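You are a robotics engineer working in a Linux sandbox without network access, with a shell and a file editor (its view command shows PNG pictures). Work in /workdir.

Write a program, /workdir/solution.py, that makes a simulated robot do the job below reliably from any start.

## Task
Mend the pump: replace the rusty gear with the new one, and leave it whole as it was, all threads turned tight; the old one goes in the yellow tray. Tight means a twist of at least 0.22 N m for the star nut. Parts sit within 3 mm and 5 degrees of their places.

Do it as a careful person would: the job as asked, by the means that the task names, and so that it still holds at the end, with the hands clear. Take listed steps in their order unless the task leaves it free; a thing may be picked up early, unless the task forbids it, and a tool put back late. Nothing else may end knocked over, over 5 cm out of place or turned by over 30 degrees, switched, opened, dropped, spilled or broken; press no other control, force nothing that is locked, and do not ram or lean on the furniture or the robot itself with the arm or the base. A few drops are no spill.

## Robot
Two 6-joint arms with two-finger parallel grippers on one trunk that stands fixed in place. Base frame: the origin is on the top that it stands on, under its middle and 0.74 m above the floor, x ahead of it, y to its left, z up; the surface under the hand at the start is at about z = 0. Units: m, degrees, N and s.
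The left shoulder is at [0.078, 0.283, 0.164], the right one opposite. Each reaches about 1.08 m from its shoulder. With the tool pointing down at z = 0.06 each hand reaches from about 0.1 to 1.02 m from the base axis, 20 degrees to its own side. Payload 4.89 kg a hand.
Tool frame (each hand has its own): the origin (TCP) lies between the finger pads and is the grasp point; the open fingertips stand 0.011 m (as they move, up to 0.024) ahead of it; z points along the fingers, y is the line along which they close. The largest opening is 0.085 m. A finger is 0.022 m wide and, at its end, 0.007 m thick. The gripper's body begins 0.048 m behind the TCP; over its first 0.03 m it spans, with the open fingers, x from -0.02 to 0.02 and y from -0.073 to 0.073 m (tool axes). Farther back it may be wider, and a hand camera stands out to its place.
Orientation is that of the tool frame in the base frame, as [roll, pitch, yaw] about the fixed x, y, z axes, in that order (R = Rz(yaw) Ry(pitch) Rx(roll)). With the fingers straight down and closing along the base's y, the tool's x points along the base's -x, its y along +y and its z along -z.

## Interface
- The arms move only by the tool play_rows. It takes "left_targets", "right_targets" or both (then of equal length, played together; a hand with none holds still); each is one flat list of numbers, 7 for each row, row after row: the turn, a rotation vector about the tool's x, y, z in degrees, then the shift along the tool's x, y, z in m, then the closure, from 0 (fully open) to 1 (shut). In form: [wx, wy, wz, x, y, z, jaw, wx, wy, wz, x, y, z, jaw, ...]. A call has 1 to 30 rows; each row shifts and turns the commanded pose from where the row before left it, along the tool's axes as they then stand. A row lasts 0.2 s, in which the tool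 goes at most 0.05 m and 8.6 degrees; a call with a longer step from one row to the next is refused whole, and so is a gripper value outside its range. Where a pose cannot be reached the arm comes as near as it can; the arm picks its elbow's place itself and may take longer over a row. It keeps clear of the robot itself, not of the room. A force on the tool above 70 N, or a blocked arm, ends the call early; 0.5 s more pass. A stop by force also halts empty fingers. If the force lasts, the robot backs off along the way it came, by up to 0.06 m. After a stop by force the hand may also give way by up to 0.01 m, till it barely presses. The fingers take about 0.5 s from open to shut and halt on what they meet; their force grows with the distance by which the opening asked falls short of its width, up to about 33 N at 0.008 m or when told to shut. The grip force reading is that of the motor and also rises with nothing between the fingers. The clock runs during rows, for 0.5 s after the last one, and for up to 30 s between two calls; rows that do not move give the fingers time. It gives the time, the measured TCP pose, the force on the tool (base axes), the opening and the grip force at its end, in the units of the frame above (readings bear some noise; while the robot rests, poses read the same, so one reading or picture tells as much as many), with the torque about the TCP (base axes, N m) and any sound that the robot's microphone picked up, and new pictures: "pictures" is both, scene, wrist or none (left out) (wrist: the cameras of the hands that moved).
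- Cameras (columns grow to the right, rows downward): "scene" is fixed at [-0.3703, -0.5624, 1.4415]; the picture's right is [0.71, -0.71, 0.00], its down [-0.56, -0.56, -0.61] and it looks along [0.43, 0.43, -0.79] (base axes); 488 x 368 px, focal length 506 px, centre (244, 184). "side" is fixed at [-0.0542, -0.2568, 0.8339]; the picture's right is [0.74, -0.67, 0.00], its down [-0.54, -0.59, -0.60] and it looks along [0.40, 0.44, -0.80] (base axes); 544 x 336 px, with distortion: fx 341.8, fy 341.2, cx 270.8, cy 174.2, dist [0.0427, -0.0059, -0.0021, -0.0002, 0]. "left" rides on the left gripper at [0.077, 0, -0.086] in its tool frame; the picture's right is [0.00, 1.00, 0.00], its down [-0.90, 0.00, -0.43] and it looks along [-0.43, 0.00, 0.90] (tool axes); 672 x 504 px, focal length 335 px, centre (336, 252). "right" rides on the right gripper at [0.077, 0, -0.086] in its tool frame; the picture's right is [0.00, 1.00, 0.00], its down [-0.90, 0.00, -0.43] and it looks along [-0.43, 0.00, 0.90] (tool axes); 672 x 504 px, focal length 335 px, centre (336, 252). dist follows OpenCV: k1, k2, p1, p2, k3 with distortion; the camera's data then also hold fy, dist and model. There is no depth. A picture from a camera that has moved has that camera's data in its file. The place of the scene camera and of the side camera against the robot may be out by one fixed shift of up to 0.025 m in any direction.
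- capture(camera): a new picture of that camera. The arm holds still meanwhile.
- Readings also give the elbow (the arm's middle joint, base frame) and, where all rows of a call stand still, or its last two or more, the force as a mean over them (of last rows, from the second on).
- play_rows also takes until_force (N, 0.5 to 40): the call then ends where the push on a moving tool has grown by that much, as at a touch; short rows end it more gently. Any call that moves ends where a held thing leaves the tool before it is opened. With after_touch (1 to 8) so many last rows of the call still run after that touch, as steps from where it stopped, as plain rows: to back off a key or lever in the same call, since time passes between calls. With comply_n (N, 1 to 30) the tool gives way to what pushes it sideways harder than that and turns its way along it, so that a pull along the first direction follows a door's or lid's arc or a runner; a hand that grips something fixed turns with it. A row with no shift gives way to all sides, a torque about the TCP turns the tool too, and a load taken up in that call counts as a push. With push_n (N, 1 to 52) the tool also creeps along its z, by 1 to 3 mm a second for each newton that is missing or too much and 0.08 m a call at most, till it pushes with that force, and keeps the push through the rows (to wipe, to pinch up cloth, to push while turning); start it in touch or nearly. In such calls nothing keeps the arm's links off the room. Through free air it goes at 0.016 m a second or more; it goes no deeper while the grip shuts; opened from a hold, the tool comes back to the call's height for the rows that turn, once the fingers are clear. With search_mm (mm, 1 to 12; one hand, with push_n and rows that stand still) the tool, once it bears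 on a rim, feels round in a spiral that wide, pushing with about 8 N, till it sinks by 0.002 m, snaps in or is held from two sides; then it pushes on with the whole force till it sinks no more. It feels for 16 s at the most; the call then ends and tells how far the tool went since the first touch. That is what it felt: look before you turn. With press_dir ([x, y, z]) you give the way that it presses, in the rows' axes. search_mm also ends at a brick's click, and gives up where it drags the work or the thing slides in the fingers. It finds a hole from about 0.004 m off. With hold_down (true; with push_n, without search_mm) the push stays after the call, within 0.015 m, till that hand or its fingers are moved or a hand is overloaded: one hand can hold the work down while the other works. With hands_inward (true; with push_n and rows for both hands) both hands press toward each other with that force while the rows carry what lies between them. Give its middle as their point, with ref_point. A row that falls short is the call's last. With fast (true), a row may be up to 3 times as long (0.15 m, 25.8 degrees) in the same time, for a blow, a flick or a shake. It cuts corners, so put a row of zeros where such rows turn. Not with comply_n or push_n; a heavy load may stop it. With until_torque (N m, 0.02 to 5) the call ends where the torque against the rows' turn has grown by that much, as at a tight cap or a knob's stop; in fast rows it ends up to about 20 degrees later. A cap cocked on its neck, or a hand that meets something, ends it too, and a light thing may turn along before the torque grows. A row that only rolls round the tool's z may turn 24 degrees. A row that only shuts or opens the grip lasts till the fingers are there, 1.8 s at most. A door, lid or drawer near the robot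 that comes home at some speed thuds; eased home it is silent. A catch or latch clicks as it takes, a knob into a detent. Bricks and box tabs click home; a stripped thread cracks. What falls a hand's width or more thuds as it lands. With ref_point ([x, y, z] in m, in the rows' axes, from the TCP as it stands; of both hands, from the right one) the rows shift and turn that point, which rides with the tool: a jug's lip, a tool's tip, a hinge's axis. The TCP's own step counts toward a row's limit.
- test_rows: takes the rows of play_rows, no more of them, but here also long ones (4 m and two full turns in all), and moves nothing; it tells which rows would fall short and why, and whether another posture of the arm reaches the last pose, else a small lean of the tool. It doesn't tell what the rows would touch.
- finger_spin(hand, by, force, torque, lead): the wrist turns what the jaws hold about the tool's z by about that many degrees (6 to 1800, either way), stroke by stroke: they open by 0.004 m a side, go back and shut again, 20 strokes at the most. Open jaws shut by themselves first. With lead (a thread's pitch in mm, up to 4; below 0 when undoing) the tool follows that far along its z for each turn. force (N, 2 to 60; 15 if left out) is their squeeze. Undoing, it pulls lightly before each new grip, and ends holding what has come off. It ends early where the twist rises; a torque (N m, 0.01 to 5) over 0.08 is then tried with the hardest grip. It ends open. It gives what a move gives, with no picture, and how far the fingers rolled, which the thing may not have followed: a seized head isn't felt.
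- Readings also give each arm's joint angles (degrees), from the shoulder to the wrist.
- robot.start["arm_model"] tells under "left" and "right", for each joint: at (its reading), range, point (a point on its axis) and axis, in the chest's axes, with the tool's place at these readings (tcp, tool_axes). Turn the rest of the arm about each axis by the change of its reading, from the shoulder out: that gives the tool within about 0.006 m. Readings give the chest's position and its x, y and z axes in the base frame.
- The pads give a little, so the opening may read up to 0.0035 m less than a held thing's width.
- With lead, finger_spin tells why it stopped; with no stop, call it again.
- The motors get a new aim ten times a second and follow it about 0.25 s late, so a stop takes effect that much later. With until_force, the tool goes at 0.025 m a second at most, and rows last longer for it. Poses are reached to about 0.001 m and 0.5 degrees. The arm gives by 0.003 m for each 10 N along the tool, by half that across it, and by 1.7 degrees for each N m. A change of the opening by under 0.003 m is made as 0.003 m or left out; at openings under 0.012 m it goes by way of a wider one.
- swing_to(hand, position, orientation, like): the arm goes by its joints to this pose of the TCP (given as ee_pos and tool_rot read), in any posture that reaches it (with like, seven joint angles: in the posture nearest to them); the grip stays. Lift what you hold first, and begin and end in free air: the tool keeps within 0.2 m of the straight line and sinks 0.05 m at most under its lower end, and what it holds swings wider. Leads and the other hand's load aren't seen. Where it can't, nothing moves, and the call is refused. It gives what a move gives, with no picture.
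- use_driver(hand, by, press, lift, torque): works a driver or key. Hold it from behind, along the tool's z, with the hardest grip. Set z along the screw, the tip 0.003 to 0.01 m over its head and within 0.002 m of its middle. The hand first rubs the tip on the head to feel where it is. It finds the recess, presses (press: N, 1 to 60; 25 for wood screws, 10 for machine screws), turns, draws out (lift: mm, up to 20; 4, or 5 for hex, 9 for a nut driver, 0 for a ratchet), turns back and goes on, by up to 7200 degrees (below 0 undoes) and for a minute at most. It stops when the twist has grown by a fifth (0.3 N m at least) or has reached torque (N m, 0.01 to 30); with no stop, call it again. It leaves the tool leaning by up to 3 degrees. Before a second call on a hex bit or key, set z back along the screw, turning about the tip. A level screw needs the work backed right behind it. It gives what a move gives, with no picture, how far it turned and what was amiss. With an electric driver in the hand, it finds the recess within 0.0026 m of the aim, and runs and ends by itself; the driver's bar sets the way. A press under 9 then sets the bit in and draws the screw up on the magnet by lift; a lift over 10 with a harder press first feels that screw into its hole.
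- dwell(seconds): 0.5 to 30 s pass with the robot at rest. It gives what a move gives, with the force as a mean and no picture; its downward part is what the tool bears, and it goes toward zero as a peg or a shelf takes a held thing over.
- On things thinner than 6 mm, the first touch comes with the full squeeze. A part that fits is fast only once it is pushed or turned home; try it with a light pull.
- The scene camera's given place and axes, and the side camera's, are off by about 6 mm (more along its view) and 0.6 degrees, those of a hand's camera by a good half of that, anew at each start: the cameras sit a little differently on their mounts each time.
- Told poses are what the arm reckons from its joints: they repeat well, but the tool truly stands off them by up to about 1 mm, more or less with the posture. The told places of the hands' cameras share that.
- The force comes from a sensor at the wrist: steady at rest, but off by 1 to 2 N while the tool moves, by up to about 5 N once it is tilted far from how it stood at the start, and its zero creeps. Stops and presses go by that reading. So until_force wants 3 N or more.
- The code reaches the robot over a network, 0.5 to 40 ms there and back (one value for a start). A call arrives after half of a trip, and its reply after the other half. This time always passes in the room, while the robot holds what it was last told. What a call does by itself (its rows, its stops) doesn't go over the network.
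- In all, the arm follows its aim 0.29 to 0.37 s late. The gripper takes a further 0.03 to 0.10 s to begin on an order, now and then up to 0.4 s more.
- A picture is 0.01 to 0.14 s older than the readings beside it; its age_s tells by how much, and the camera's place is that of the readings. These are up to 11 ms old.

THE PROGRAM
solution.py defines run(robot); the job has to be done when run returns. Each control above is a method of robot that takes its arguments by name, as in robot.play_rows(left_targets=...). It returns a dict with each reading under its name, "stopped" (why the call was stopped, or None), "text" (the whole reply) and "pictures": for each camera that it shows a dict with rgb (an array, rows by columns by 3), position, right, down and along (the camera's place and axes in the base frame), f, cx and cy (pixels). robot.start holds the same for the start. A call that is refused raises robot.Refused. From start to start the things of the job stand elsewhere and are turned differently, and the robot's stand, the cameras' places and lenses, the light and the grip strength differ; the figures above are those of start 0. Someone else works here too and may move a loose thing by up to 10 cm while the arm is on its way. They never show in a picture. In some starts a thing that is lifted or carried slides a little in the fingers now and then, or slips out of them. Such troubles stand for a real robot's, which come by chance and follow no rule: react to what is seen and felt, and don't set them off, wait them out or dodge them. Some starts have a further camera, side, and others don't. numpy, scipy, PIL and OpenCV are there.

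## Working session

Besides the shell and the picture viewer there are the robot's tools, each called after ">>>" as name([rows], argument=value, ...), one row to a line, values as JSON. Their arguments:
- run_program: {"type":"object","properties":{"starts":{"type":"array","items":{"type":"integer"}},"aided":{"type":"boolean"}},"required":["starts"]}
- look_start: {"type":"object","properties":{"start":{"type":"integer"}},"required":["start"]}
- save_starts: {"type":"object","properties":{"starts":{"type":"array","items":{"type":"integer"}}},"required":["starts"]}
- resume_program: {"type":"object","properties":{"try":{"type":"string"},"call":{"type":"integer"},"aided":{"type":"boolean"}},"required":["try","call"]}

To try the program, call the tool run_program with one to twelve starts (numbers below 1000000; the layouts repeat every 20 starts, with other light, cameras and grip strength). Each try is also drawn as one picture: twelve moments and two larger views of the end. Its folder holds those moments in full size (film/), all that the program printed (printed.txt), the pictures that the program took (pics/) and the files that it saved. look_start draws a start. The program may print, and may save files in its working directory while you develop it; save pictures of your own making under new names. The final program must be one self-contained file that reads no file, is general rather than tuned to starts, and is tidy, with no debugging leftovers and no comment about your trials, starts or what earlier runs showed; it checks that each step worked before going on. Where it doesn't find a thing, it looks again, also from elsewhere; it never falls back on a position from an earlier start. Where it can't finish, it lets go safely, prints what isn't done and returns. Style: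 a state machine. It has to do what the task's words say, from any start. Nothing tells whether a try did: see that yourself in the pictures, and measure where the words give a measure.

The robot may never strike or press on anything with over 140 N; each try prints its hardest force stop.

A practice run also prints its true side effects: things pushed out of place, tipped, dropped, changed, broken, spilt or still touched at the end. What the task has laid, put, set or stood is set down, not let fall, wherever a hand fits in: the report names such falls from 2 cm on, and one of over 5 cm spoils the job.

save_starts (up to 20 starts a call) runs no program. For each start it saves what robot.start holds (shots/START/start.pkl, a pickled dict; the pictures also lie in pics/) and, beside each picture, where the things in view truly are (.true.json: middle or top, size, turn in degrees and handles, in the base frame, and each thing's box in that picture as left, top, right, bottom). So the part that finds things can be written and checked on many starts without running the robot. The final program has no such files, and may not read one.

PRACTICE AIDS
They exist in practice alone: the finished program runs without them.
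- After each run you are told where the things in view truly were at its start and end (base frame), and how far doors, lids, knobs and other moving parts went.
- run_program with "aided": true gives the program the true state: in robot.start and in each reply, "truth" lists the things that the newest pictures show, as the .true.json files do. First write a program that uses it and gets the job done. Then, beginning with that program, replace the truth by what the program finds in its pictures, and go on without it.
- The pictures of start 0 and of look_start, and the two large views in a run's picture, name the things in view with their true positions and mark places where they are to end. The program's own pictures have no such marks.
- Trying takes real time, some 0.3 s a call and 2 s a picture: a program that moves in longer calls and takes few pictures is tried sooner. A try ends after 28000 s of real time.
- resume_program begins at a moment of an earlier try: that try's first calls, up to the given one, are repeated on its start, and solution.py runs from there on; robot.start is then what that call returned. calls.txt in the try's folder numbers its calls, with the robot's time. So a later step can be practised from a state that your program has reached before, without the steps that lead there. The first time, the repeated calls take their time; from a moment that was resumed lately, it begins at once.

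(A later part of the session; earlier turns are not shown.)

```bash
cd /workdir && cat src/d_room.py src/e_arm.py src/f_plan.py
```

```text
# ----------------------------------------------------------------------------------------- room

class Room:
    """Distances from everything fixed or unknown on the bench.

    Space is free where a camera's ray passed through it to the bare bench or to a known thing.
    """
    CELL, CORNER, SIZE, TALL = 0.005, np.array([-0.25, -0.6, 0.0]), np.array([200, 240, 90]), 0.3
    TRUNK = [((-0.1, 0.052), (-0.032, 0.032), (0.1, 0.17)), ((-0.25, 0.02), (-0.025, 0.025), (0.1, 0.45))]

    def __init__(self, views, things):
        x, y, z = (self.CORNER[k] + self.CELL * np.arange(self.SIZE[k]) for k in range(3))
        heights = np.full(self.SIZE[:2], self.TALL)
        for view in views:
            bare = cv2.morphologyEx(view.colours['bench'], cv2.MORPH_OPEN, np.ones((5, 5), np.uint8))
            known = np.zeros_like(bare)
            for thing in things:
                view.paint(known, apply(invert(view.eye) @ thing.pose, thing.shape.skin), 1)
            bare |= cv2.dilate(known, np.ones((9, 9), np.uint8))
            bare = cv2.morphologyEx(bare, cv2.MORPH_CLOSE, np.ones((5, 5), np.uint8)) & view.clear
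            for height in np.arange(0, min(self.TALL, view.eye[2, 3] - 0.08), 0.01):
                cells = np.stack(np.broadcast_arrays(x[:, None], y, height), -1)
                free = sample(bare, view.project(cells), cv2.INTER_NEAREST) > 0
                heights[free] = np.minimum(heights[free], height)
        self.heights = ndimage.median_filter(heights, 3)
        solid = z < self.heights[..., None] - 1e-6
        for box in self.TRUNK:
            solid[np.ix_(*((axis >= low) & (axis <= high) for axis, (low, high) in zip((x, y, z), box)))] = True
        self.field = (ndimage.distance_transform_edt(~solid) - ndimage.distance_transform_edt(solid)) * self.CELL

    def distance(self, points):
        index = np.clip(np.round((points - self.CORNER) / self.CELL), 0, self.SIZE - 1).astype(int)
        return self.field[index[..., 0], index[..., 1], index[..., 2]] - self.CELL / 2


def hand_points(width):
    """Points on the fingers, the gripper's body and the camera, in the tool's frame."""
    points = []
    for link in finger_links(width):
        for section in np.linspace(link[:4], link[4:], 3):
            outline = np.vstack([section, (section[:2] + section[2:]) / 2])
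            points += [outline, outline * (1, -1, 1)]
    points.append(list(itertools.product((-0.02, 0.02), np.linspace(-0.073, 0.073, 11), (-0.05, -0.08))))
    points.append(list(itertools.product((0.05, 0.075, 0.1), (-0.025, 0, 0.025), (-0.075, -0.11))))
    points += [np.c_[circle(0.045, corners=12), np.full(12, z)] for z in (-0.09, -0.13, -0.17)]
    return np.vstack(points)


# ------------------------------------------------------------------------------------------ arm

OPEN = 0.085
SHUT = 0.0


class Slipped(Exception):
    """The held part has left the fingers."""


class Setback(Exception):
    """A step did not work this time."""


class Arm:
    """Moves one arm by poses in the base frame.

    Rows count from the commanded pose, which is never told; it is tracked here, and the noisy
    poses that the arm reaches in free air are filtered into it.
    """
    LANDING = np.diag([0.00035 ** 2] * 3 + [0.0025 ** 2] * 3)
    SIDEWAYS, WRIST_RADIUS = 0.133, 0.055
    WRIST = np.array([(-0.1, 0, 0), (-0.1, -0.07, 0), (-0.1, -0.14, 0)])

    def __init__(self, robot, side):
        self.robot, self.side, self.reply = robot, side, robot.start
        self.base = np.array(robot.start['arm_model'][side]['point'][0][:2])
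        self.opening = OPEN
        self.holding = None
        self.trust_reading()

    def read(self, name):
        return np.array(self.reply[f'{self.side}_{name}'], float)

    @property
    def pose(self):
        return frame(Rotation.from_euler('xyz', self.read('tool_rot'), degrees=True).as_matrix(), self.read('ee_pos'))

    @property
    def width(self):
        return float(self.read('gripper_width'))

    @property
    def torque(self):
        return float(self.read('moment')[2])

    def trust_reading(self):
        self.aim, self.doubt = self.pose, self.LANDING.copy()

    def bearing(self, pose):
        """The direction in which the arm stretches out for a pose; the wrist rolls 175 either way of it."""
        x, y = pose[:2, 3] - self.base
        sideways = math.asin(min(1.0, self.SIDEWAYS / math.hypot(x, y)))
        return math.degrees(math.atan2(y, x) - (sideways if self.side == 'right' else -sideways))

    def heading(self, pose):
        """The tool's yaw, counted so that it is within the wrist's range."""
        return self.bearing(pose) + wrap(yaw_of(pose @ DOWN) - self.bearing(pose))

    def wrist_points(self, pose):
        return apply(turn('z', self.bearing(pose)), self.WRIST) + apply(pose, np.array([0, 0, -0.242]))

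    def line(self, start, end, step, swivel=8.0):
        """Poses along the straight way from start (left out) to end."""
        first, last = self.heading(start), self.heading(end)
        upright = turn('z', -first)[:3, :3] @ start[:3, :3]
        lean = rotation_vector(turn('z', -last)[:3, :3] @ end[:3, :3] @ upright.T)
        way = end[:3, 3] - start[:3, 3]
        count = max(1, math.ceil(np.linalg.norm(way) / step),
                    math.ceil(math.hypot(last - first, np.linalg.norm(lean)) / swivel))
        return [level(*(start[:3, 3] + t * way), first + t * (last - first)) @ nudge(np.r_[0, 0, 0, t * lean])
                @ frame(upright) for t in np.arange(1, count + 1) / count]

    def trace(self, waypoints, step, swivel=8.0):
        return [pose for start, end in zip([self.aim] + waypoints, waypoints)
                for pose in self.line(start, end, step, swivel)]

    @staticmethod
    def row(step, opening):
        return [*rotation_vector(step[:3, :3]), *step[:3, 3], min(1.0, max(0.0, 1 - opening / 0.086))]

    def rows(self, poses, opening):
        return [self.row(invert(a) @ b, opening) for a, b in zip([self.aim] + poses, poses)]

    def rest(self, opening, count=1):
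        return [self.row(np.eye(4), opening)] * count

    def roll(self, yaw, rise, opening, per_row=24):
        """Rows that turn a downward tool about its axis while it rises."""
        count = max(1, math.ceil(abs(yaw) / per_row))
        return [self.row(level(0, 0, -rise / count, -yaw / count), opening)] * count

    def targets(self, rows):
        return {f'{self.side}_targets': [float(value) for row in rows for value in row]}

    def first_out_of_reach(self, waypoints, opening):
        """Index of the first waypoint that the arm would fall short of, or None."""
        legs = [self.line(a, b, 1.0, 80) for a, b in zip([self.aim] + waypoints, waypoints)]
        owners = [k for k, leg in enumerate(legs) for _ in leg]
        text = self.robot.test_rows(**self.targets(self.rows(sum(legs, []), opening)))['text']
        short = re.search(r'fall short: row (\d+)', text)
        return owners[int(short.group(1)) - 1] if short else None

    def play(self, rows, free=False, **guards):
        """Play rows; True if a guard stopped them.  `free` says that the tool ends touching nothing."""
        for first in range(0, len(rows), 30):
            batch, start = rows[first:first + 30], self.aim
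            self.reply = self.robot.play_rows(**self.targets(batch), **guards)
            self.opening = (1 - batch[-1][6]) * 0.086
            for row in batch:
                self.aim = self.aim @ nudge(np.r_[row[3:6], row[:3]])
            way = self.aim[:3, 3] - start[:3, 3]
            spread = np.eye(6)
            spread[:3, 3:] = np.cross(way, np.eye(3))
            self.doubt = spread @ self.doubt @ spread.T + 0.02 * self.LANDING
            stopped = self.reply['stopped'] or ''
            if "row's line" in stopped:
                self.aim = shift(*(way * (way @ (self.pose - self.aim)[:3, 3]) / (way @ way))) @ self.aim
            elif stopped or 'push_n' in guards:
                self.trust_reading()
            elif free and first + 30 >= len(rows):
                stopped = self._land()
            if self.holding and ('left the tool' in stopped or self.width < self.holding - 0.006):
                self.holding = None
                raise Slipped
            if stopped and 'asked' not in stopped and 'left the tool' not in stopped:
                raise Setback(stopped)
            if stopped:
                return True
        return False

    def _land(self):
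        """Correct the aim by the pose reached in free air; says so if the arm fell short."""
        turned = np.radians(rotation_vector(self.pose[:3, :3] @ self.aim[:3, :3].T))
        error = np.r_[(self.pose - self.aim)[:3, 3], turned]
        if np.linalg.norm(error[:3]) > 0.003:
            self.trust_reading()
            return 'the arm fell short' if np.linalg.norm(error[:3]) > 0.008 else ''
        self.doubt[:3, :3] += np.diag(np.where(np.abs(error[:3]) > 0.0012, error[:3] ** 2, 0))
        gain = self.doubt @ np.linalg.inv(self.doubt + self.LANDING)
        change, self.doubt = gain @ error, self.doubt - gain @ self.doubt
        self.aim = frame(Rotation.from_rotvec(change[3:]).as_matrix() @ self.aim[:3, :3], self.aim[:3, 3] + change[:3])
        return ''

    def move(self, *waypoints, opening=None):
        """Go through free air."""
        opening = self.opening if opening is None else opening
        poses = self.trace(list(waypoints), 0.03 if self.holding else 0.045)
        self.play(self.rows(poses, opening) + self.rest(opening), free=True)

    def feel(self, target, force, step=0.0025):
        """Go slowly toward a pose; True if a touch of that force came first."""
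        return self.play(self.rows(self.trace([target], step), self.opening), free=True, until_force=force)

    def grip(self, opening):
        self.play(self.rest(opening))


# ------------------------------------------------------------------------------------- planning

class Thing:
    """Something of the job, and where it was last known to be; `sure` is the likeness that tells it."""

    def __init__(self, name, shape, place='bench', sure=0.5):
        self.name, self.shape, self.place, self.sure = name, shape, place, sure
        self.pose = None

    def distance(self, points):
        return self.shape.distance(apply(invert(self.pose), points))

    def seen_at(self, pose):
        """Of the poses that look like the one seen, take that which has turned least."""
        turned = 0.0 if self.pose is None else yaw_of(invert(pose) @ self.pose)
        self.pose = pose @ turn('z', turned - wrap(turned, self.shape.period))


class Part(Thing):
    """A part that the hand moves.

    `seat` is its pose in the pump.  It is gripped across `width`, at any multiple of `flats` degrees,
    with the fingertips `grip` above its foot but, in the pump, no lower than `floor`.
    """

    def __init__(self, name, shape, place, seat, width, flats, grip, floor=0.0, sure=0.5):
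        super().__init__(name, shape, place, sure)
        self.seat, self.width, self.flats, self.grip, self.floor = seat, width, flats, grip, floor
        self.held = None

    def tool_pose(self, yaw):
        x, y, z = self.pose[:3, 3]
        tips = max(z + self.grip, self.floor if self.place == 'pump' else 0.0)
        return hand_pose(x, y, tips + fingertip(self.width), yaw)


def at_height(pose, z):
    return shift(z=z - pose[2, 3]) @ pose


class Planner:
    """Finds ways for the hand and its load that keep clear of the room and of the things in it."""
    CRUISE, MARGIN, HANDY_YAW = 0.115, 0.015, 90

    def __init__(self, arm, things):
        self.arm, self.things, self.room = arm, things, Room([], [])

    def outline(self, opening):
        """Points on the hand and on what it holds, in the tool's frame."""
        loads = [apply(thing.held, thing.shape.skin) for thing in self.things if thing.place == 'hand']
        return np.vstack([hand_points(max(opening, self.arm.holding or 0.0))] + loads)

    def clearance(self, poses, outline, ignore=()):
        points = np.vstack([apply(pose, outline) for pose in poses])
        wrist = np.vstack([self.arm.wrist_points(pose) for pose in poses])
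        gaps = [self.room.distance(points).min(), self.room.distance(wrist).min() - self.arm.WRIST_RADIUS]
        for thing in self.things:
            if thing.place == 'bench' and thing.pose is not None and thing not in ignore:
                near = points[np.linalg.norm(points - thing.pose[:3, 3], axis=1) < thing.shape.radius + 0.1]
                gaps += [thing.distance(near).min()] if len(near) else []
        return float(min(gaps))

    def awkwardness(self, pose):
        return abs(self.arm.heading(pose) - self.HANDY_YAW) / 180

    def crampedness(self, places):
        """A cost for places near the trunk or the arms' bases, where the arm gets in its own way."""
        posts = [((0, 0), 0.2), (self.arm.base, 0.32), (self.arm.base * (1, -1), 0.32)]
        return sum(1.5 * np.maximum(0, room - np.linalg.norm(places[:, :2] - post, axis=1)) for post, room in posts)

    def cruising(self, pose, outline):
        """A pose raised, if need be, until the hand and its load pass over the pump."""
        return shift(z=max(0.0, self.CRUISE - apply(pose, outline)[:, 2].min())) @ pose

    def ways(self, start, goal):
        """Level ways between two poses, the plainest first."""
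        lowest, highest = sorted((start[2, 3], goal[2, 3]))
        heights = [highest, highest + 0.07] + ([highest + 0.15] if highest < 0.25 else [lowest])
        for height in heights:
            yield [at_height(start, height), at_height(goal, height)]
        for height in heights:
            a, b = at_height(start, height), at_height(goal, height)
            middle = self.arm.line(a, b, 1.0, 360)[0] if apart(a, b) < 0.01 else frame(b[:3, :3], (a + b)[:3, 3] / 2)
            detours = [shift(x, y) @ middle for x, y in ((0.08, 0), (0.08, -0.08), (0, -0.1), (0, 0.1), (-0.08, 0))]
            for via in [frame(a[:3, :3], b[:3, 3]), frame(b[:3, :3], a[:3, 3])] + detours:
                yield [a, via, b]

    def go(self, goal, opening=None, then=()):
        """Travel to a pose, if the arm reaches it and the poses that are to follow; tells whether it did."""
        opening = self.arm.opening if opening is None else opening
        outline = self.outline(opening)
        start, end = self.cruising(self.arm.aim, outline), self.cruising(goal, outline)
        if apart(start, end) < 0.01 and abs(self.arm.heading(start) - self.arm.heading(end)) < 10:
            ways, needed = [[]], -np.inf
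        else:
            ways, needed = self.ways(start, end), min(self.MARGIN, self.clearance([start, end], outline) - 0.004)
        for way in ways:
            poses = [pose for a, b in zip(way, way[1:]) for pose in self.arm.line(a, b, 0.015)]
            if poses and self.clearance(poses, outline) < needed:
                continue
            short = self.arm.first_out_of_reach([*way, goal, *then], OPEN if self.arm.holding else opening)
            if short is None:
                self.arm.move(*way, goal, opening=opening)
                return True
            if short >= len(way):
                break
        return False
```

```bash
cd /workdir && cat src/c_vision.py; cat dev/z_dev.py; cat dev/sum.py
```

```text
# --------------------------------------------------------------------------------------- vision

CAMERA_TILT = 25.5
CAMERA_MOUNT = shift(0.077, 0, -0.0863) @ turn('y', -CAMERA_TILT) @ turn('z', 90)


def fingertip(width):
    """How far the fingertips stand ahead of the TCP at an opening."""
    return float(np.interp(width, [0, 0.017, 0.038, 0.06, 0.0853], [0.0239, 0.024, 0.0225, 0.0186, 0.0105]))


def finger_links(width):
    """One finger as convex links, each between two sections (half depth, inner y, outer y, z)."""
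    y, z = width / 2, fingertip(width)
    sections = [(0.011, y, y + 0.0075, z), (0.0115, y, y + 0.0105, z - 0.02), (0.014, y, y + 0.017, z - 0.036),
                (0.02, y - 0.002, y + 0.033, z - 0.043), (0.02, min(y, 0.03), max(y + 0.034, 0.066), -0.05)]
    return [np.array([(side * x, edge, z) for x, *edges, z in pair for side in (-1, 1) for edge in edges])
            for pair in zip(sections, sections[1:])]


def sample(image, uv, blend=cv2.INTER_LINEAR):
    """The image's values at any array of pixel positions."""
    flat = uv.reshape(-1, 2).astype(np.float32)
    padded = np.vstack([flat, np.zeros((-len(flat) % 1024, 2), np.float32)]).reshape(-1, 1024, 2)
    if not len(padded):
        return np.zeros(uv.shape[:-1] + image.shape[2:], image.dtype)
    values = cv2.remap(image, padded, None, blend).reshape(-1, *image.shape[2:])
    return values[:len(flat)].reshape(uv.shape[:-1] + image.shape[2:])


class Camera:
    """What is learnt about the hand camera: how it sits on the tool and how it sees the bench."""

    def __init__(self):
        self.mount = CAMERA_MOUNT
        self.bench_hue = None


class View:
    """One picture of the hand camera, with the tool's pose and opening at that moment."""

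    def __init__(self, picture, tool, width, camera):
        self.rgb, self.focal = picture['rgb'], picture['f']
        self.centre = np.array([picture['cx'], picture['cy']]) - 0.5
        self.tool, self.width, self.camera = tool, width, camera

    @property
    def eye(self):
        return self.tool @ self.camera.mount

    def pixels(self, points):
        """Pixel positions of points given in the camera's frame."""
        return points[..., :2] / np.maximum(points[..., 2:], 1e-3) * self.focal + self.centre

    def project(self, points):
        return self.pixels(apply(invert(self.eye), points))

    def paint(self, mask, points, value):
        """Fill the convex outline of points given in the camera's frame."""
        outline = cv2.convexHull(np.clip(self.pixels(points), -5000, 5000).astype(np.int32))
        cv2.fillConvexPoly(mask, outline, value)

    @cached_property
    def framed(self):
        mask = np.zeros(self.rgb.shape[:2], np.uint8)
        mask[4:-34, 4:-4] = 1
        return mask

    @cached_property
    def clear(self):
        """Mask of the pixels that the fingers leave free."""
        mask = self.framed.copy()
        for link, side in itertools.product(finger_links(self.width), (1, -1)):
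            self.paint(mask, apply(invert(self.camera.mount), link * (1, side, 1)), 0)
        return cv2.erode(mask, np.ones((9, 9), np.uint8))

    def shows(self, points):
        """Which points, given in the camera's frame, are in the picture and not behind a finger."""
        uv = self.pixels(points)
        between = np.abs(apply(self.camera.mount, points)[..., 1]) < self.width / 2 + 0.0015
        return np.where(between, sample(self.framed, uv, cv2.INTER_NEAREST),
                        sample(self.clear, uv, cv2.INTER_NEAREST)) > 0

    @cached_property
    def smooth(self):
        return cv2.GaussianBlur(self.rgb.astype(np.float32), (0, 0), 0.7)

    @cached_property
    def tone(self):
        """Red and blue against green, and brightness, on a log scale on which the bench is zero."""
        log = np.log(cv2.GaussianBlur(self.rgb.astype(np.float32), (0, 0), 1.2) + 8)
        tone = np.dstack([log[..., 0] - log[..., 1], log[..., 2] - log[..., 1], log.mean(2)])
        seen = tone[::4, ::4][self.clear[::4, ::4] > 0]
        hue = self.camera.bench_hue
        if hue is None:
            counts, red, blue = np.histogram2d(seen[:, 0], seen[:, 1], np.arange(-1, 1, 0.02))
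            i, j = np.unravel_index(ndimage.gaussian_filter(counts, 1.5).argmax(), counts.shape)
            hue = self.camera.bench_hue = np.array([red[i], blue[j]]) + 0.01
        bench = np.r_[hue, np.median(seen[:, 2])]
        for _ in range(3):
            near = np.linalg.norm(seen[:, :2] - bench[:2], axis=1) < 0.08
            if near.mean() > 0.05:
                bench = np.median(seen[near], axis=0)
        return tone - bench.astype(np.float32)

    @cached_property
    def colours(self):
        red, blue, light = self.tone.transpose(2, 0, 1)
        masks = {'any': np.ones(red.shape, bool),
                 'bench': (np.hypot(red, blue) < 0.1) & (light > -1.1),
                 'grey': (blue > 0.08) & (blue < 0.65) & (red > 0) & (red < 0.45) & (light > -0.75),
                 'dark': (blue > 0.08) & (red > 0) & (red < 0.5) & (light < -0.2),
                 'yellow': (blue < -0.15) & (red > 0.1) & (red < 0.75),
                 'red': (red > 0.55) & (blue > 0),
                 'rust': (red > 0.5) & (blue > -0.45) & (blue < 0.3)}
        return {name: mask.astype(np.uint8) for name, mask in masks.items()}

    @cached_property
    def _tensor(self):
        log = np.log(self.smooth + 30)
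        dx, dy = (cv2.Sobel(log, cv2.CV_32F, *order) / 8 for order in ((1, 0), (0, 1)))
        return np.dstack([(dx * dx - dy * dy).sum(2), 2 * (dx * dy).sum(2), (dx * dx + dy * dy).sum(2)])

    def edge_field(self, blur):
        """Each pixel's edge as a vector of twice its angle, of a length that saturates at 1."""
        tensor = cv2.GaussianBlur(self._tensor, (0, 0), blur)
        return tensor[..., :2] / (tensor[..., 2:] + 0.03 ** 2)

    def normals(self, points, ways):
        """Pixel positions of edge points (camera's frame) and the edges' normals in the picture."""
        uv = self.pixels(points)
        run = self.pixels(points + ways * 0.0005) - uv
        run /= np.linalg.norm(run, axis=-1, keepdims=True) + 1e-9
        return uv, run[..., ::-1] * (1, -1)

    def agreement(self, field, points, ways):
        """For each edge point, from -1 to 1, how well the picture has an edge that runs its way."""
        uv, normal = self.normals(points, ways)
        seen = sample(field, uv)
        x, y = normal[..., 0], normal[..., 1]
        return seen[..., 0] * (x * x - y * y) + seen[..., 1] * 2 * x * y

    def edges_of(self, shape, pose):
        """Indices of the edge points that show, for a pose in the camera's frame."""
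        return np.flatnonzero(shape.visible(invert(pose)[:3, 3]) & self.shows(apply(pose, shape.points)))

    def nearest_edges(self, uv, normal, reach):
        """Offsets, along the normals, of the best edges within `reach` pixels, and where there is one."""
        offsets = np.arange(-reach - 1, reach + 1.01, 0.5)
        profile = sample(self.smooth, uv[:, None] + offsets[:, None] * normal[:, None], cv2.INTER_CUBIC)
        slope = np.linalg.norm(profile[:, 2:] - profile[:, :-2], axis=2)
        before, here, after = slope[:, :-2], slope[:, 1:-1], slope[:, 2:]
        offsets = offsets[2:-2]
        peaks = (here >= before) & (here >= after) & (here > 3)
        best = (np.sqrt(here) * peaks * np.exp(-0.5 * (offsets / reach) ** 2 * 2)).argmax(1)
        a, b, c, found = (array[np.arange(len(best)), best] for array in (before, here, after, peaks))
        return offsets[best] + 0.25 * (a - c) / np.minimum(a - 2 * b + c, -1e-6), found, b


def fit(views, shape, place, sigma, reaches):
    """Least-squares fit of a shape's edges to pictures.

    place(x, view) is the shape's pose in the camera's frame; x starts at zero, and sigma is how far
    each of its entries is expected to stray.  The search for edges narrows through `reaches` (pixels).
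    """
    sigma = np.array(sigma, float)
    x = np.zeros(len(sigma))
    for stage, reach in enumerate(reaches):
        if stage % 3 == 0:
            shown = [view.edges_of(shape, place(x * sigma, view)) for view in views]
        errors, slopes, weights = [], [], []
        for view, index in zip(views, shown):
            pose, points = place(x * sigma, view), shape.points[index]
            uv, normal = view.normals(apply(pose, points), shape.ways[index] @ pose[:3, :3].T)
            offset, found, strength = view.nearest_edges(uv, normal, reach)
            moves = [view.pixels(apply(place((x + 0.01 * unit) * sigma, view), points)) - uv for unit in np.eye(len(x))]
            errors.append(offset[found])
            slopes.append((np.array(moves) * normal).sum(2).T[found] * 100)
            weights.append(strength[found] / (strength[found] + 6))
        errors, slopes, weights = map(np.concatenate, (errors, slopes, weights))
        step = np.zeros(len(x))
        for _ in range(5):
            weight = weights / (1 + ((errors - slopes @ step) / max(0.35, reach / 4)) ** 2)
            normal_matrix = slopes.T @ (slopes * weight[:, None]) + np.eye(len(x))
            step = np.linalg.solve(normal_matrix, slopes.T @ (weight * errors) - x)
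        x += step
    return x * sigma


def likeness(view, shape, pose):
    """How well, up to 1, a picture shows a shape at a pose: by its edges, if its colours are there."""
    pose = invert(view.eye) @ pose
    index = view.edges_of(shape, pose)
    if len(index) < 0.4 * shape.visible(invert(pose)[:3, 3]).sum() or len(index) < 15:
        return 0.0
    points, ways = apply(pose, shape.points[index]), shape.ways[index] @ pose[:3, :3].T
    offset, found, _ = view.nearest_edges(*view.normals(points, ways), 2.5)
    sharp = found * np.exp(-0.5 * (offset / 1.0) ** 2)
    edges = float(np.mean(sharp * np.clip(1.5 * view.agreement(view.edge_field(0.3), points, ways), 0, 1)))
    spots = [(apply(pose, spot), colour) for spot, colour in shape.spots if colour != 'any']
    hits = [sample(view.colours[colour], view.pixels(spot), cv2.INTER_NEAREST)
            for spot, colour in spots if view.shows(spot)]
    return edges * min(1.0, float(np.mean(hits)) / 0.6) if hits else edges


SLIDING = [0.005, 0.005, 0.0003, 0.1, 0.1, 5]


def refine(views, shape, pose, sigma=SLIDING, reaches=(5, 3, 2, 2, 1.5, 1.5)):
    """The pose near a given one that fits best; sigma is along and about the base's axes."""
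    middle = apply(pose, np.array([0, 0, shape.height / 2]))

    def moved(x):
        return shift(*middle) @ nudge(x) @ shift(*-middle) @ pose

    return moved(fit(views, shape, lambda x, view: invert(view.eye) @ moved(x), sigma, reaches))


def search(view, shape, rest, centre, radius, count=4):
    """The likeliest poses of a shape that lies like `rest`, at any yaw, within a radius of a place."""
    to_camera = invert(view.eye)
    anchor, colour = shape.spots[0]
    anchor = apply(rest, anchor)
    pixel = max(view.eye[2, 3] - anchor[2], 0.1) / view.focal
    cell = max(1.6 * pixel, shape.radius / 28, 0.001)
    field = view.edge_field(0.65 * cell / pixel)
    span = np.arange(-radius, radius, cell)
    places = np.stack(np.broadcast_arrays(span[:, None] + centre[0], span + centre[1], anchor[2]), -1).reshape(-1, 3)
    seen = apply(to_camera, places)
    keep = view.shows(seen) & (sample(view.colours[colour], view.pixels(seen), cv2.INTER_NEAREST) > 0)
    places, seen = places[keep], seen[keep]
    period = shape.period if abs(rest[2, 2]) > 0.99 else 360
    tops = np.flatnonzero(shape.visible(apply(invert(rest), anchor + (0, 0, 0.4))))
    tops = tops[np.random.default_rng(0).permutation(len(tops))[:90]]
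    hits = []
    for yaw in np.linspace(0, period, max(4, int(math.radians(period) * shape.radius / cell / 1.5)), endpoint=False):
        lying = turn('z', yaw) @ shift(*-anchor) @ rest
        rotated = frame(to_camera[:3, :3]) @ lying
        alive, misses = np.arange(len(places)), np.zeros(len(places))
        for spot, colour in shape.spots[1:]:
            uv = view.pixels(seen[alive] + apply(rotated, spot))
            hidden = sample(view.clear, uv, cv2.INTER_NEAREST) == 0
            misses[alive] += np.where(hidden, 0.5, 1 - sample(view.colours[colour], uv, cv2.INTER_NEAREST))
            alive = alive[misses[alive] <= 0.35 * len(shape.spots)]
        points, ways = apply(rotated, shape.points[tops]), shape.ways[tops] @ rotated[:3, :3].T
        for used, kept in ((24, 400), (90, 12)):
            score = view.agreement(field, seen[alive, None] + points[:used], ways[:used]).mean(1)
            best = np.argsort(-score)[:kept]
            alive, score = alive[best], score[best]
        hits += [(value, shift(*places[k]) @ lying) for k, value in zip(alive, score)]
    poses = []
    for _, pose in sorted(hits, key=lambda hit: -hit[0]):
        if len(poses) < count and all(apart(pose, other) > 0.4 * shape.radius for other in poses):
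            poses.append(pose)
    return poses


def detect(view, shape, centre, radius, rest=np.eye(4)):
    """(likeness, pose) of all that looks like the shape in a picture, the best first."""
    poses = [refine([view], shape, pose, reaches=(5, 3, 2, 1.5)) for pose in search(view, shape, rest, centre, radius)]
    return sorted(((likeness(view, shape, pose), pose) for pose in poses), key=lambda hit: -hit[0])


def calibrate(views, pump):
    """Fit the pump's pose and the camera's seat on the tool together; returns the pump's pose."""
    camera = views[0].camera
    mount = camera.mount

    def place(x, view):
        return invert(view.tool @ mount @ nudge(x[6:])) @ pump @ nudge(x[:6])

    sigma = [0.008, 0.008, 0.001, 0.05, 0.05, 2] + [0.004, 0.004, 0.008] + [0.3] * 3
    x = fit(views, WHOLE_PUMP, place, sigma, (14, 10, 7, 5, 3, 2, 2, 1.5, 1.5))
    camera.mount = mount @ nudge(x[6:])
    return pump @ nudge(x[:6])


def pose_in_hand(view, shape, held):
    """(likeness, pose in the tool's frame) of a part between the fingers that last sat at `held`.

    Flat pads let a part slide along the tool's x and z and pivot about y, and a round one turn.
    """
    to_camera = invert(view.camera.mount)
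    pivot = shift(z=fingertip(view.width) - 0.008)

    def slid(pose, step):
        return pivot @ nudge(step) @ invert(pivot) @ pose

    def settle(start, sigma, reaches):
        pose = slid(start, fit([view], shape, lambda x, _: to_camera @ slid(start, x), sigma, reaches))
        return likeness(view, shape, view.tool @ pose), pose

    firm = settle(held, [0.002, 0.0005, 0.00005, 0.05, 0.05, 2], (3, 2, 1.5))
    if firm[0] > 0.55 and np.linalg.norm(firm[1][:3, 3] - held[:3, 3]) < 0.0004:
        return firm
    loose = [0.005, 0.0005, 0.005, 0.5, 8, 3]
    best = settle(held, loose, (6, 4, 3, 2, 1.5, 1.5))
    if best[0] < 0.7:
        index = view.edges_of(shape, to_camera @ held)[::2]
        slides = np.array(list(itertools.product(np.arange(-0.018, 0.019, 0.0015), [0],
                                                 np.arange(-0.006, 0.016, 0.0015))))
        field, starts = view.edge_field(3.0), []
        for tilt in range(-36, 37, 3):
            tilted = slid(held, [0, 0, 0, 0, tilt, 0])
            points = apply(to_camera, apply(tilted, shape.points[index]) + slides[:, None])
            score = view.agreement(field, points, shape.ways[index] @ (to_camera @ tilted)[:3, :3].T).mean(1)
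            starts.append((score.max(), shift(*slides[score.argmax()]) @ tilted))
        starts = [start for _, start in sorted(starts, key=lambda hit: -hit[0])[:4]]
        best = max([best] + [settle(start, loose, (6, 4, 3, 2, 1.5, 1.5)) for start in starts], key=lambda hit: hit[0])
    return best



# ======== dev wrapper
import pickle, time, traceback
np.set_printoptions(precision=1, suppress=True, linewidth=200)
_log = open('log.txt', 'w', buffering=1)
_t0 = time.time()
def log(*a): print(*a, file=_log)
def xyw(p): return np.r_[p[:3,3]*1e3, yaw_of(p), tilt_of(p)]
def heldstr(h): return xyw(DOWN @ h)
_n = [0]; _calls = [0]
def _wrap(cls, name, post):
    f = getattr(cls, name)
    def g(self, *a, **k):
        r = f(self, *a, **k); post(self, r, *a, **k); return r
    g.__name__ = name; setattr(cls, name, g)
def _state(name):
    f = getattr(Job, name)
    def g(self):
        log('== %s %s  clock %.0f real %.0f cpu %.0f call %d' % (name, self.steps and (self.task, self.part.name), self.arm.reply['clock'], time.time()-_t0, time.process_time(), _calls[0]))
        try:
            pickle.dump(dict(state=name, call=_calls[0], mount=self.camera.mount, hue=self.camera.bench_hue, steps=len(self.steps), sweep=self.sweep, aim=self.arm.aim, opening=self.arm.opening, holding=self.arm.holding, heights=self.planner.room.heights.astype(np.float16),
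                         things={t.name: (t.place, t.pose, getattr(t,'held',None), getattr(t,'seat',None)) for t in self.planner.things}), open('st%03d_%s.pk' % (_calls[0], name), 'wb'))
            return f(self)
        except (Slipped, Setback) as e:
            log('!! ', type(e).__name__, e, xyw(self.arm.pose)); raise
        except Exception:
            log(traceback.format_exc()); raise
    g.__name__ = name; setattr(Job, name, g)
for _s in STATES if 'STATES' in globals() else 'make_room survey measure_pump read_teeth find reach grasp reach_for_nut unscrew lift park discard fit offer_nut start_thread run_down tighten recover inspect give_up stand_up'.split():
    if hasattr(Job, _s): _state(_s)
def _look(self, v):
    _n[0] += 1; v.n = _n[0]
    pickle.dump(dict(pic=dict(rgb=v.rgb, f=v.focal, cx=v.centre[0]+.5, cy=v.centre[1]+.5), tool=v.tool, w=v.width, truth=self.robot.truth, mount=self.camera.mount, hue=self.camera.bench_hue), open('v%03d.pkl' % _n[0], 'wb'))
    log('  look', _n[0], xyw(v.tool @ DOWN), 'w %.1f' % (v.width*1e3))
_wrap(Job, 'look', _look)
def _tr(self, thing):
    names = {'rusty gear': 'gear', 'cover': 'pump cover', 'pump': 'pump cover', 'tray': 'tray', 'front star nut': 'star nut', 'rear star nut': 'star nut'}
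    c = [t for t in self.robot.truth or [] if names.get(thing.name, thing.name) in t['name'] and 'centre' in t]
    if not c or thing.pose is None: return ''
    t = min(c, key=lambda t: np.linalg.norm(np.array(t['centre'][:2])-thing.pose[:2,3])); return 'true %s %s %s' % (t['centre'], t.get('yaw'), t.get('tilt'))
def _seen(tag):
    def post(self, r, view, thing, *a, **k): log('   ', tag, thing.name, r, xyw(thing.pose), '%.2f' % likeness(view, thing.shape, thing.pose), _tr(self, thing))
    return post
for _s in ('shows_at', 'sight', 'see_in_pump'): _wrap(Job, _s, _seen(_s))
_pih = pose_in_hand
def pose_in_hand(view, shape, held):
    r = _pih(view, shape, held); log('    in hand %.2f' % r[0], heldstr(held), '->', heldstr(r[1])); return r
_play = Arm.play
def play(self, rows, free=False, **g):
    try: return _play(self, rows, free, **g)
    finally:
        st = self.reply['stopped'] or ''
        log('    play %d' % len(rows), g or '', xyw(self.pose @ DOWN), 'e', ((self.pose-self.aim)[:3,3]*1e3), 'F', self.read('wrist_force'), 'Mz %.2f' % self.torque, 'w %.1f' % (self.width*1e3), st[11:75], self.reply.get('sound') or '')
Arm.play = play
_fo = Arm.first_out_of_reach
_wrap(Arm, 'first_out_of_reach', lambda self, r, w, o: r is not None and log('    out of reach', r, len(w), xyw(w[r] @ DOWN)))
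class _Robot:
    def __init__(self, r): self._r = r; self.start = r.start; self.Refused = r.Refused; self.truth = r.start.get('truth')
    def __getattr__(self, name):
        f = getattr(self._r, name)
        def g(**k):
            _calls[0] += 1; r = f(**k)
            if name == 'capture': self.truth = r.get('truth')
            return r
        return g
def run(robot):
    job = Job(_Robot(robot))
    if 'RESUME' in globals(): RESUME(job)
    job.run()
    log('END real %.0f cpu %.0f clock %.0f' % (time.time()-_t0, time.process_time(), job.arm.reply['clock']))
import sys,re,glob
import numpy as np
for d in sys.argv[1:]:
    print('---',d[5:]); st=''; n=0
    for l in open(d+'/log.txt'):
        l=l.rstrip()
        if l.startswith('=='): st=re.sub(r"[(),']|star |bearing ",'',l[3:].split('  clock')[0])+' c'+l.split('call ')[-1]
        show=False
        if l.startswith('!!') or l.startswith('END') or 'Error' in l or 'push_n' in l: show=True
        if ' False ' in l and 'shows_at' not in l: show=True
        if 'shows_at' in l and ' False ' in l and not st.startswith('find fit new'): show=True
        if 'in hand' in l:
            a,b=[np.array(x.split(),float) for x in re.findall(r'\[([^\]]*)\]',l)]
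            if np.abs(a-b)[:3].max()>1.0 or abs(a[4]-b[4])>1 or float(l.split()[2])<0.5: show=True
        m=re.search(r' e \[([^\]]*)\]',l)
        if m and 'F [' in l:
            F=np.array(re.search(r'F \[([^\]]*)\]',l).group(1).replace('-',' -').split(),float)
            e=np.array(m.group(1).replace('-',' -').split(),float)
            if np.abs(F).max()>14 or np.abs(e).max()>4.5: show=True
            if re.search('thud|crack|click|knock',l): show=True
        if show:
            n+=1
            if n<=int(__import__('os').environ.get('N',12)) or l.startswith('END'): print(' ',st,'|',re.sub(r'\s+',' ',l)[:150])
```

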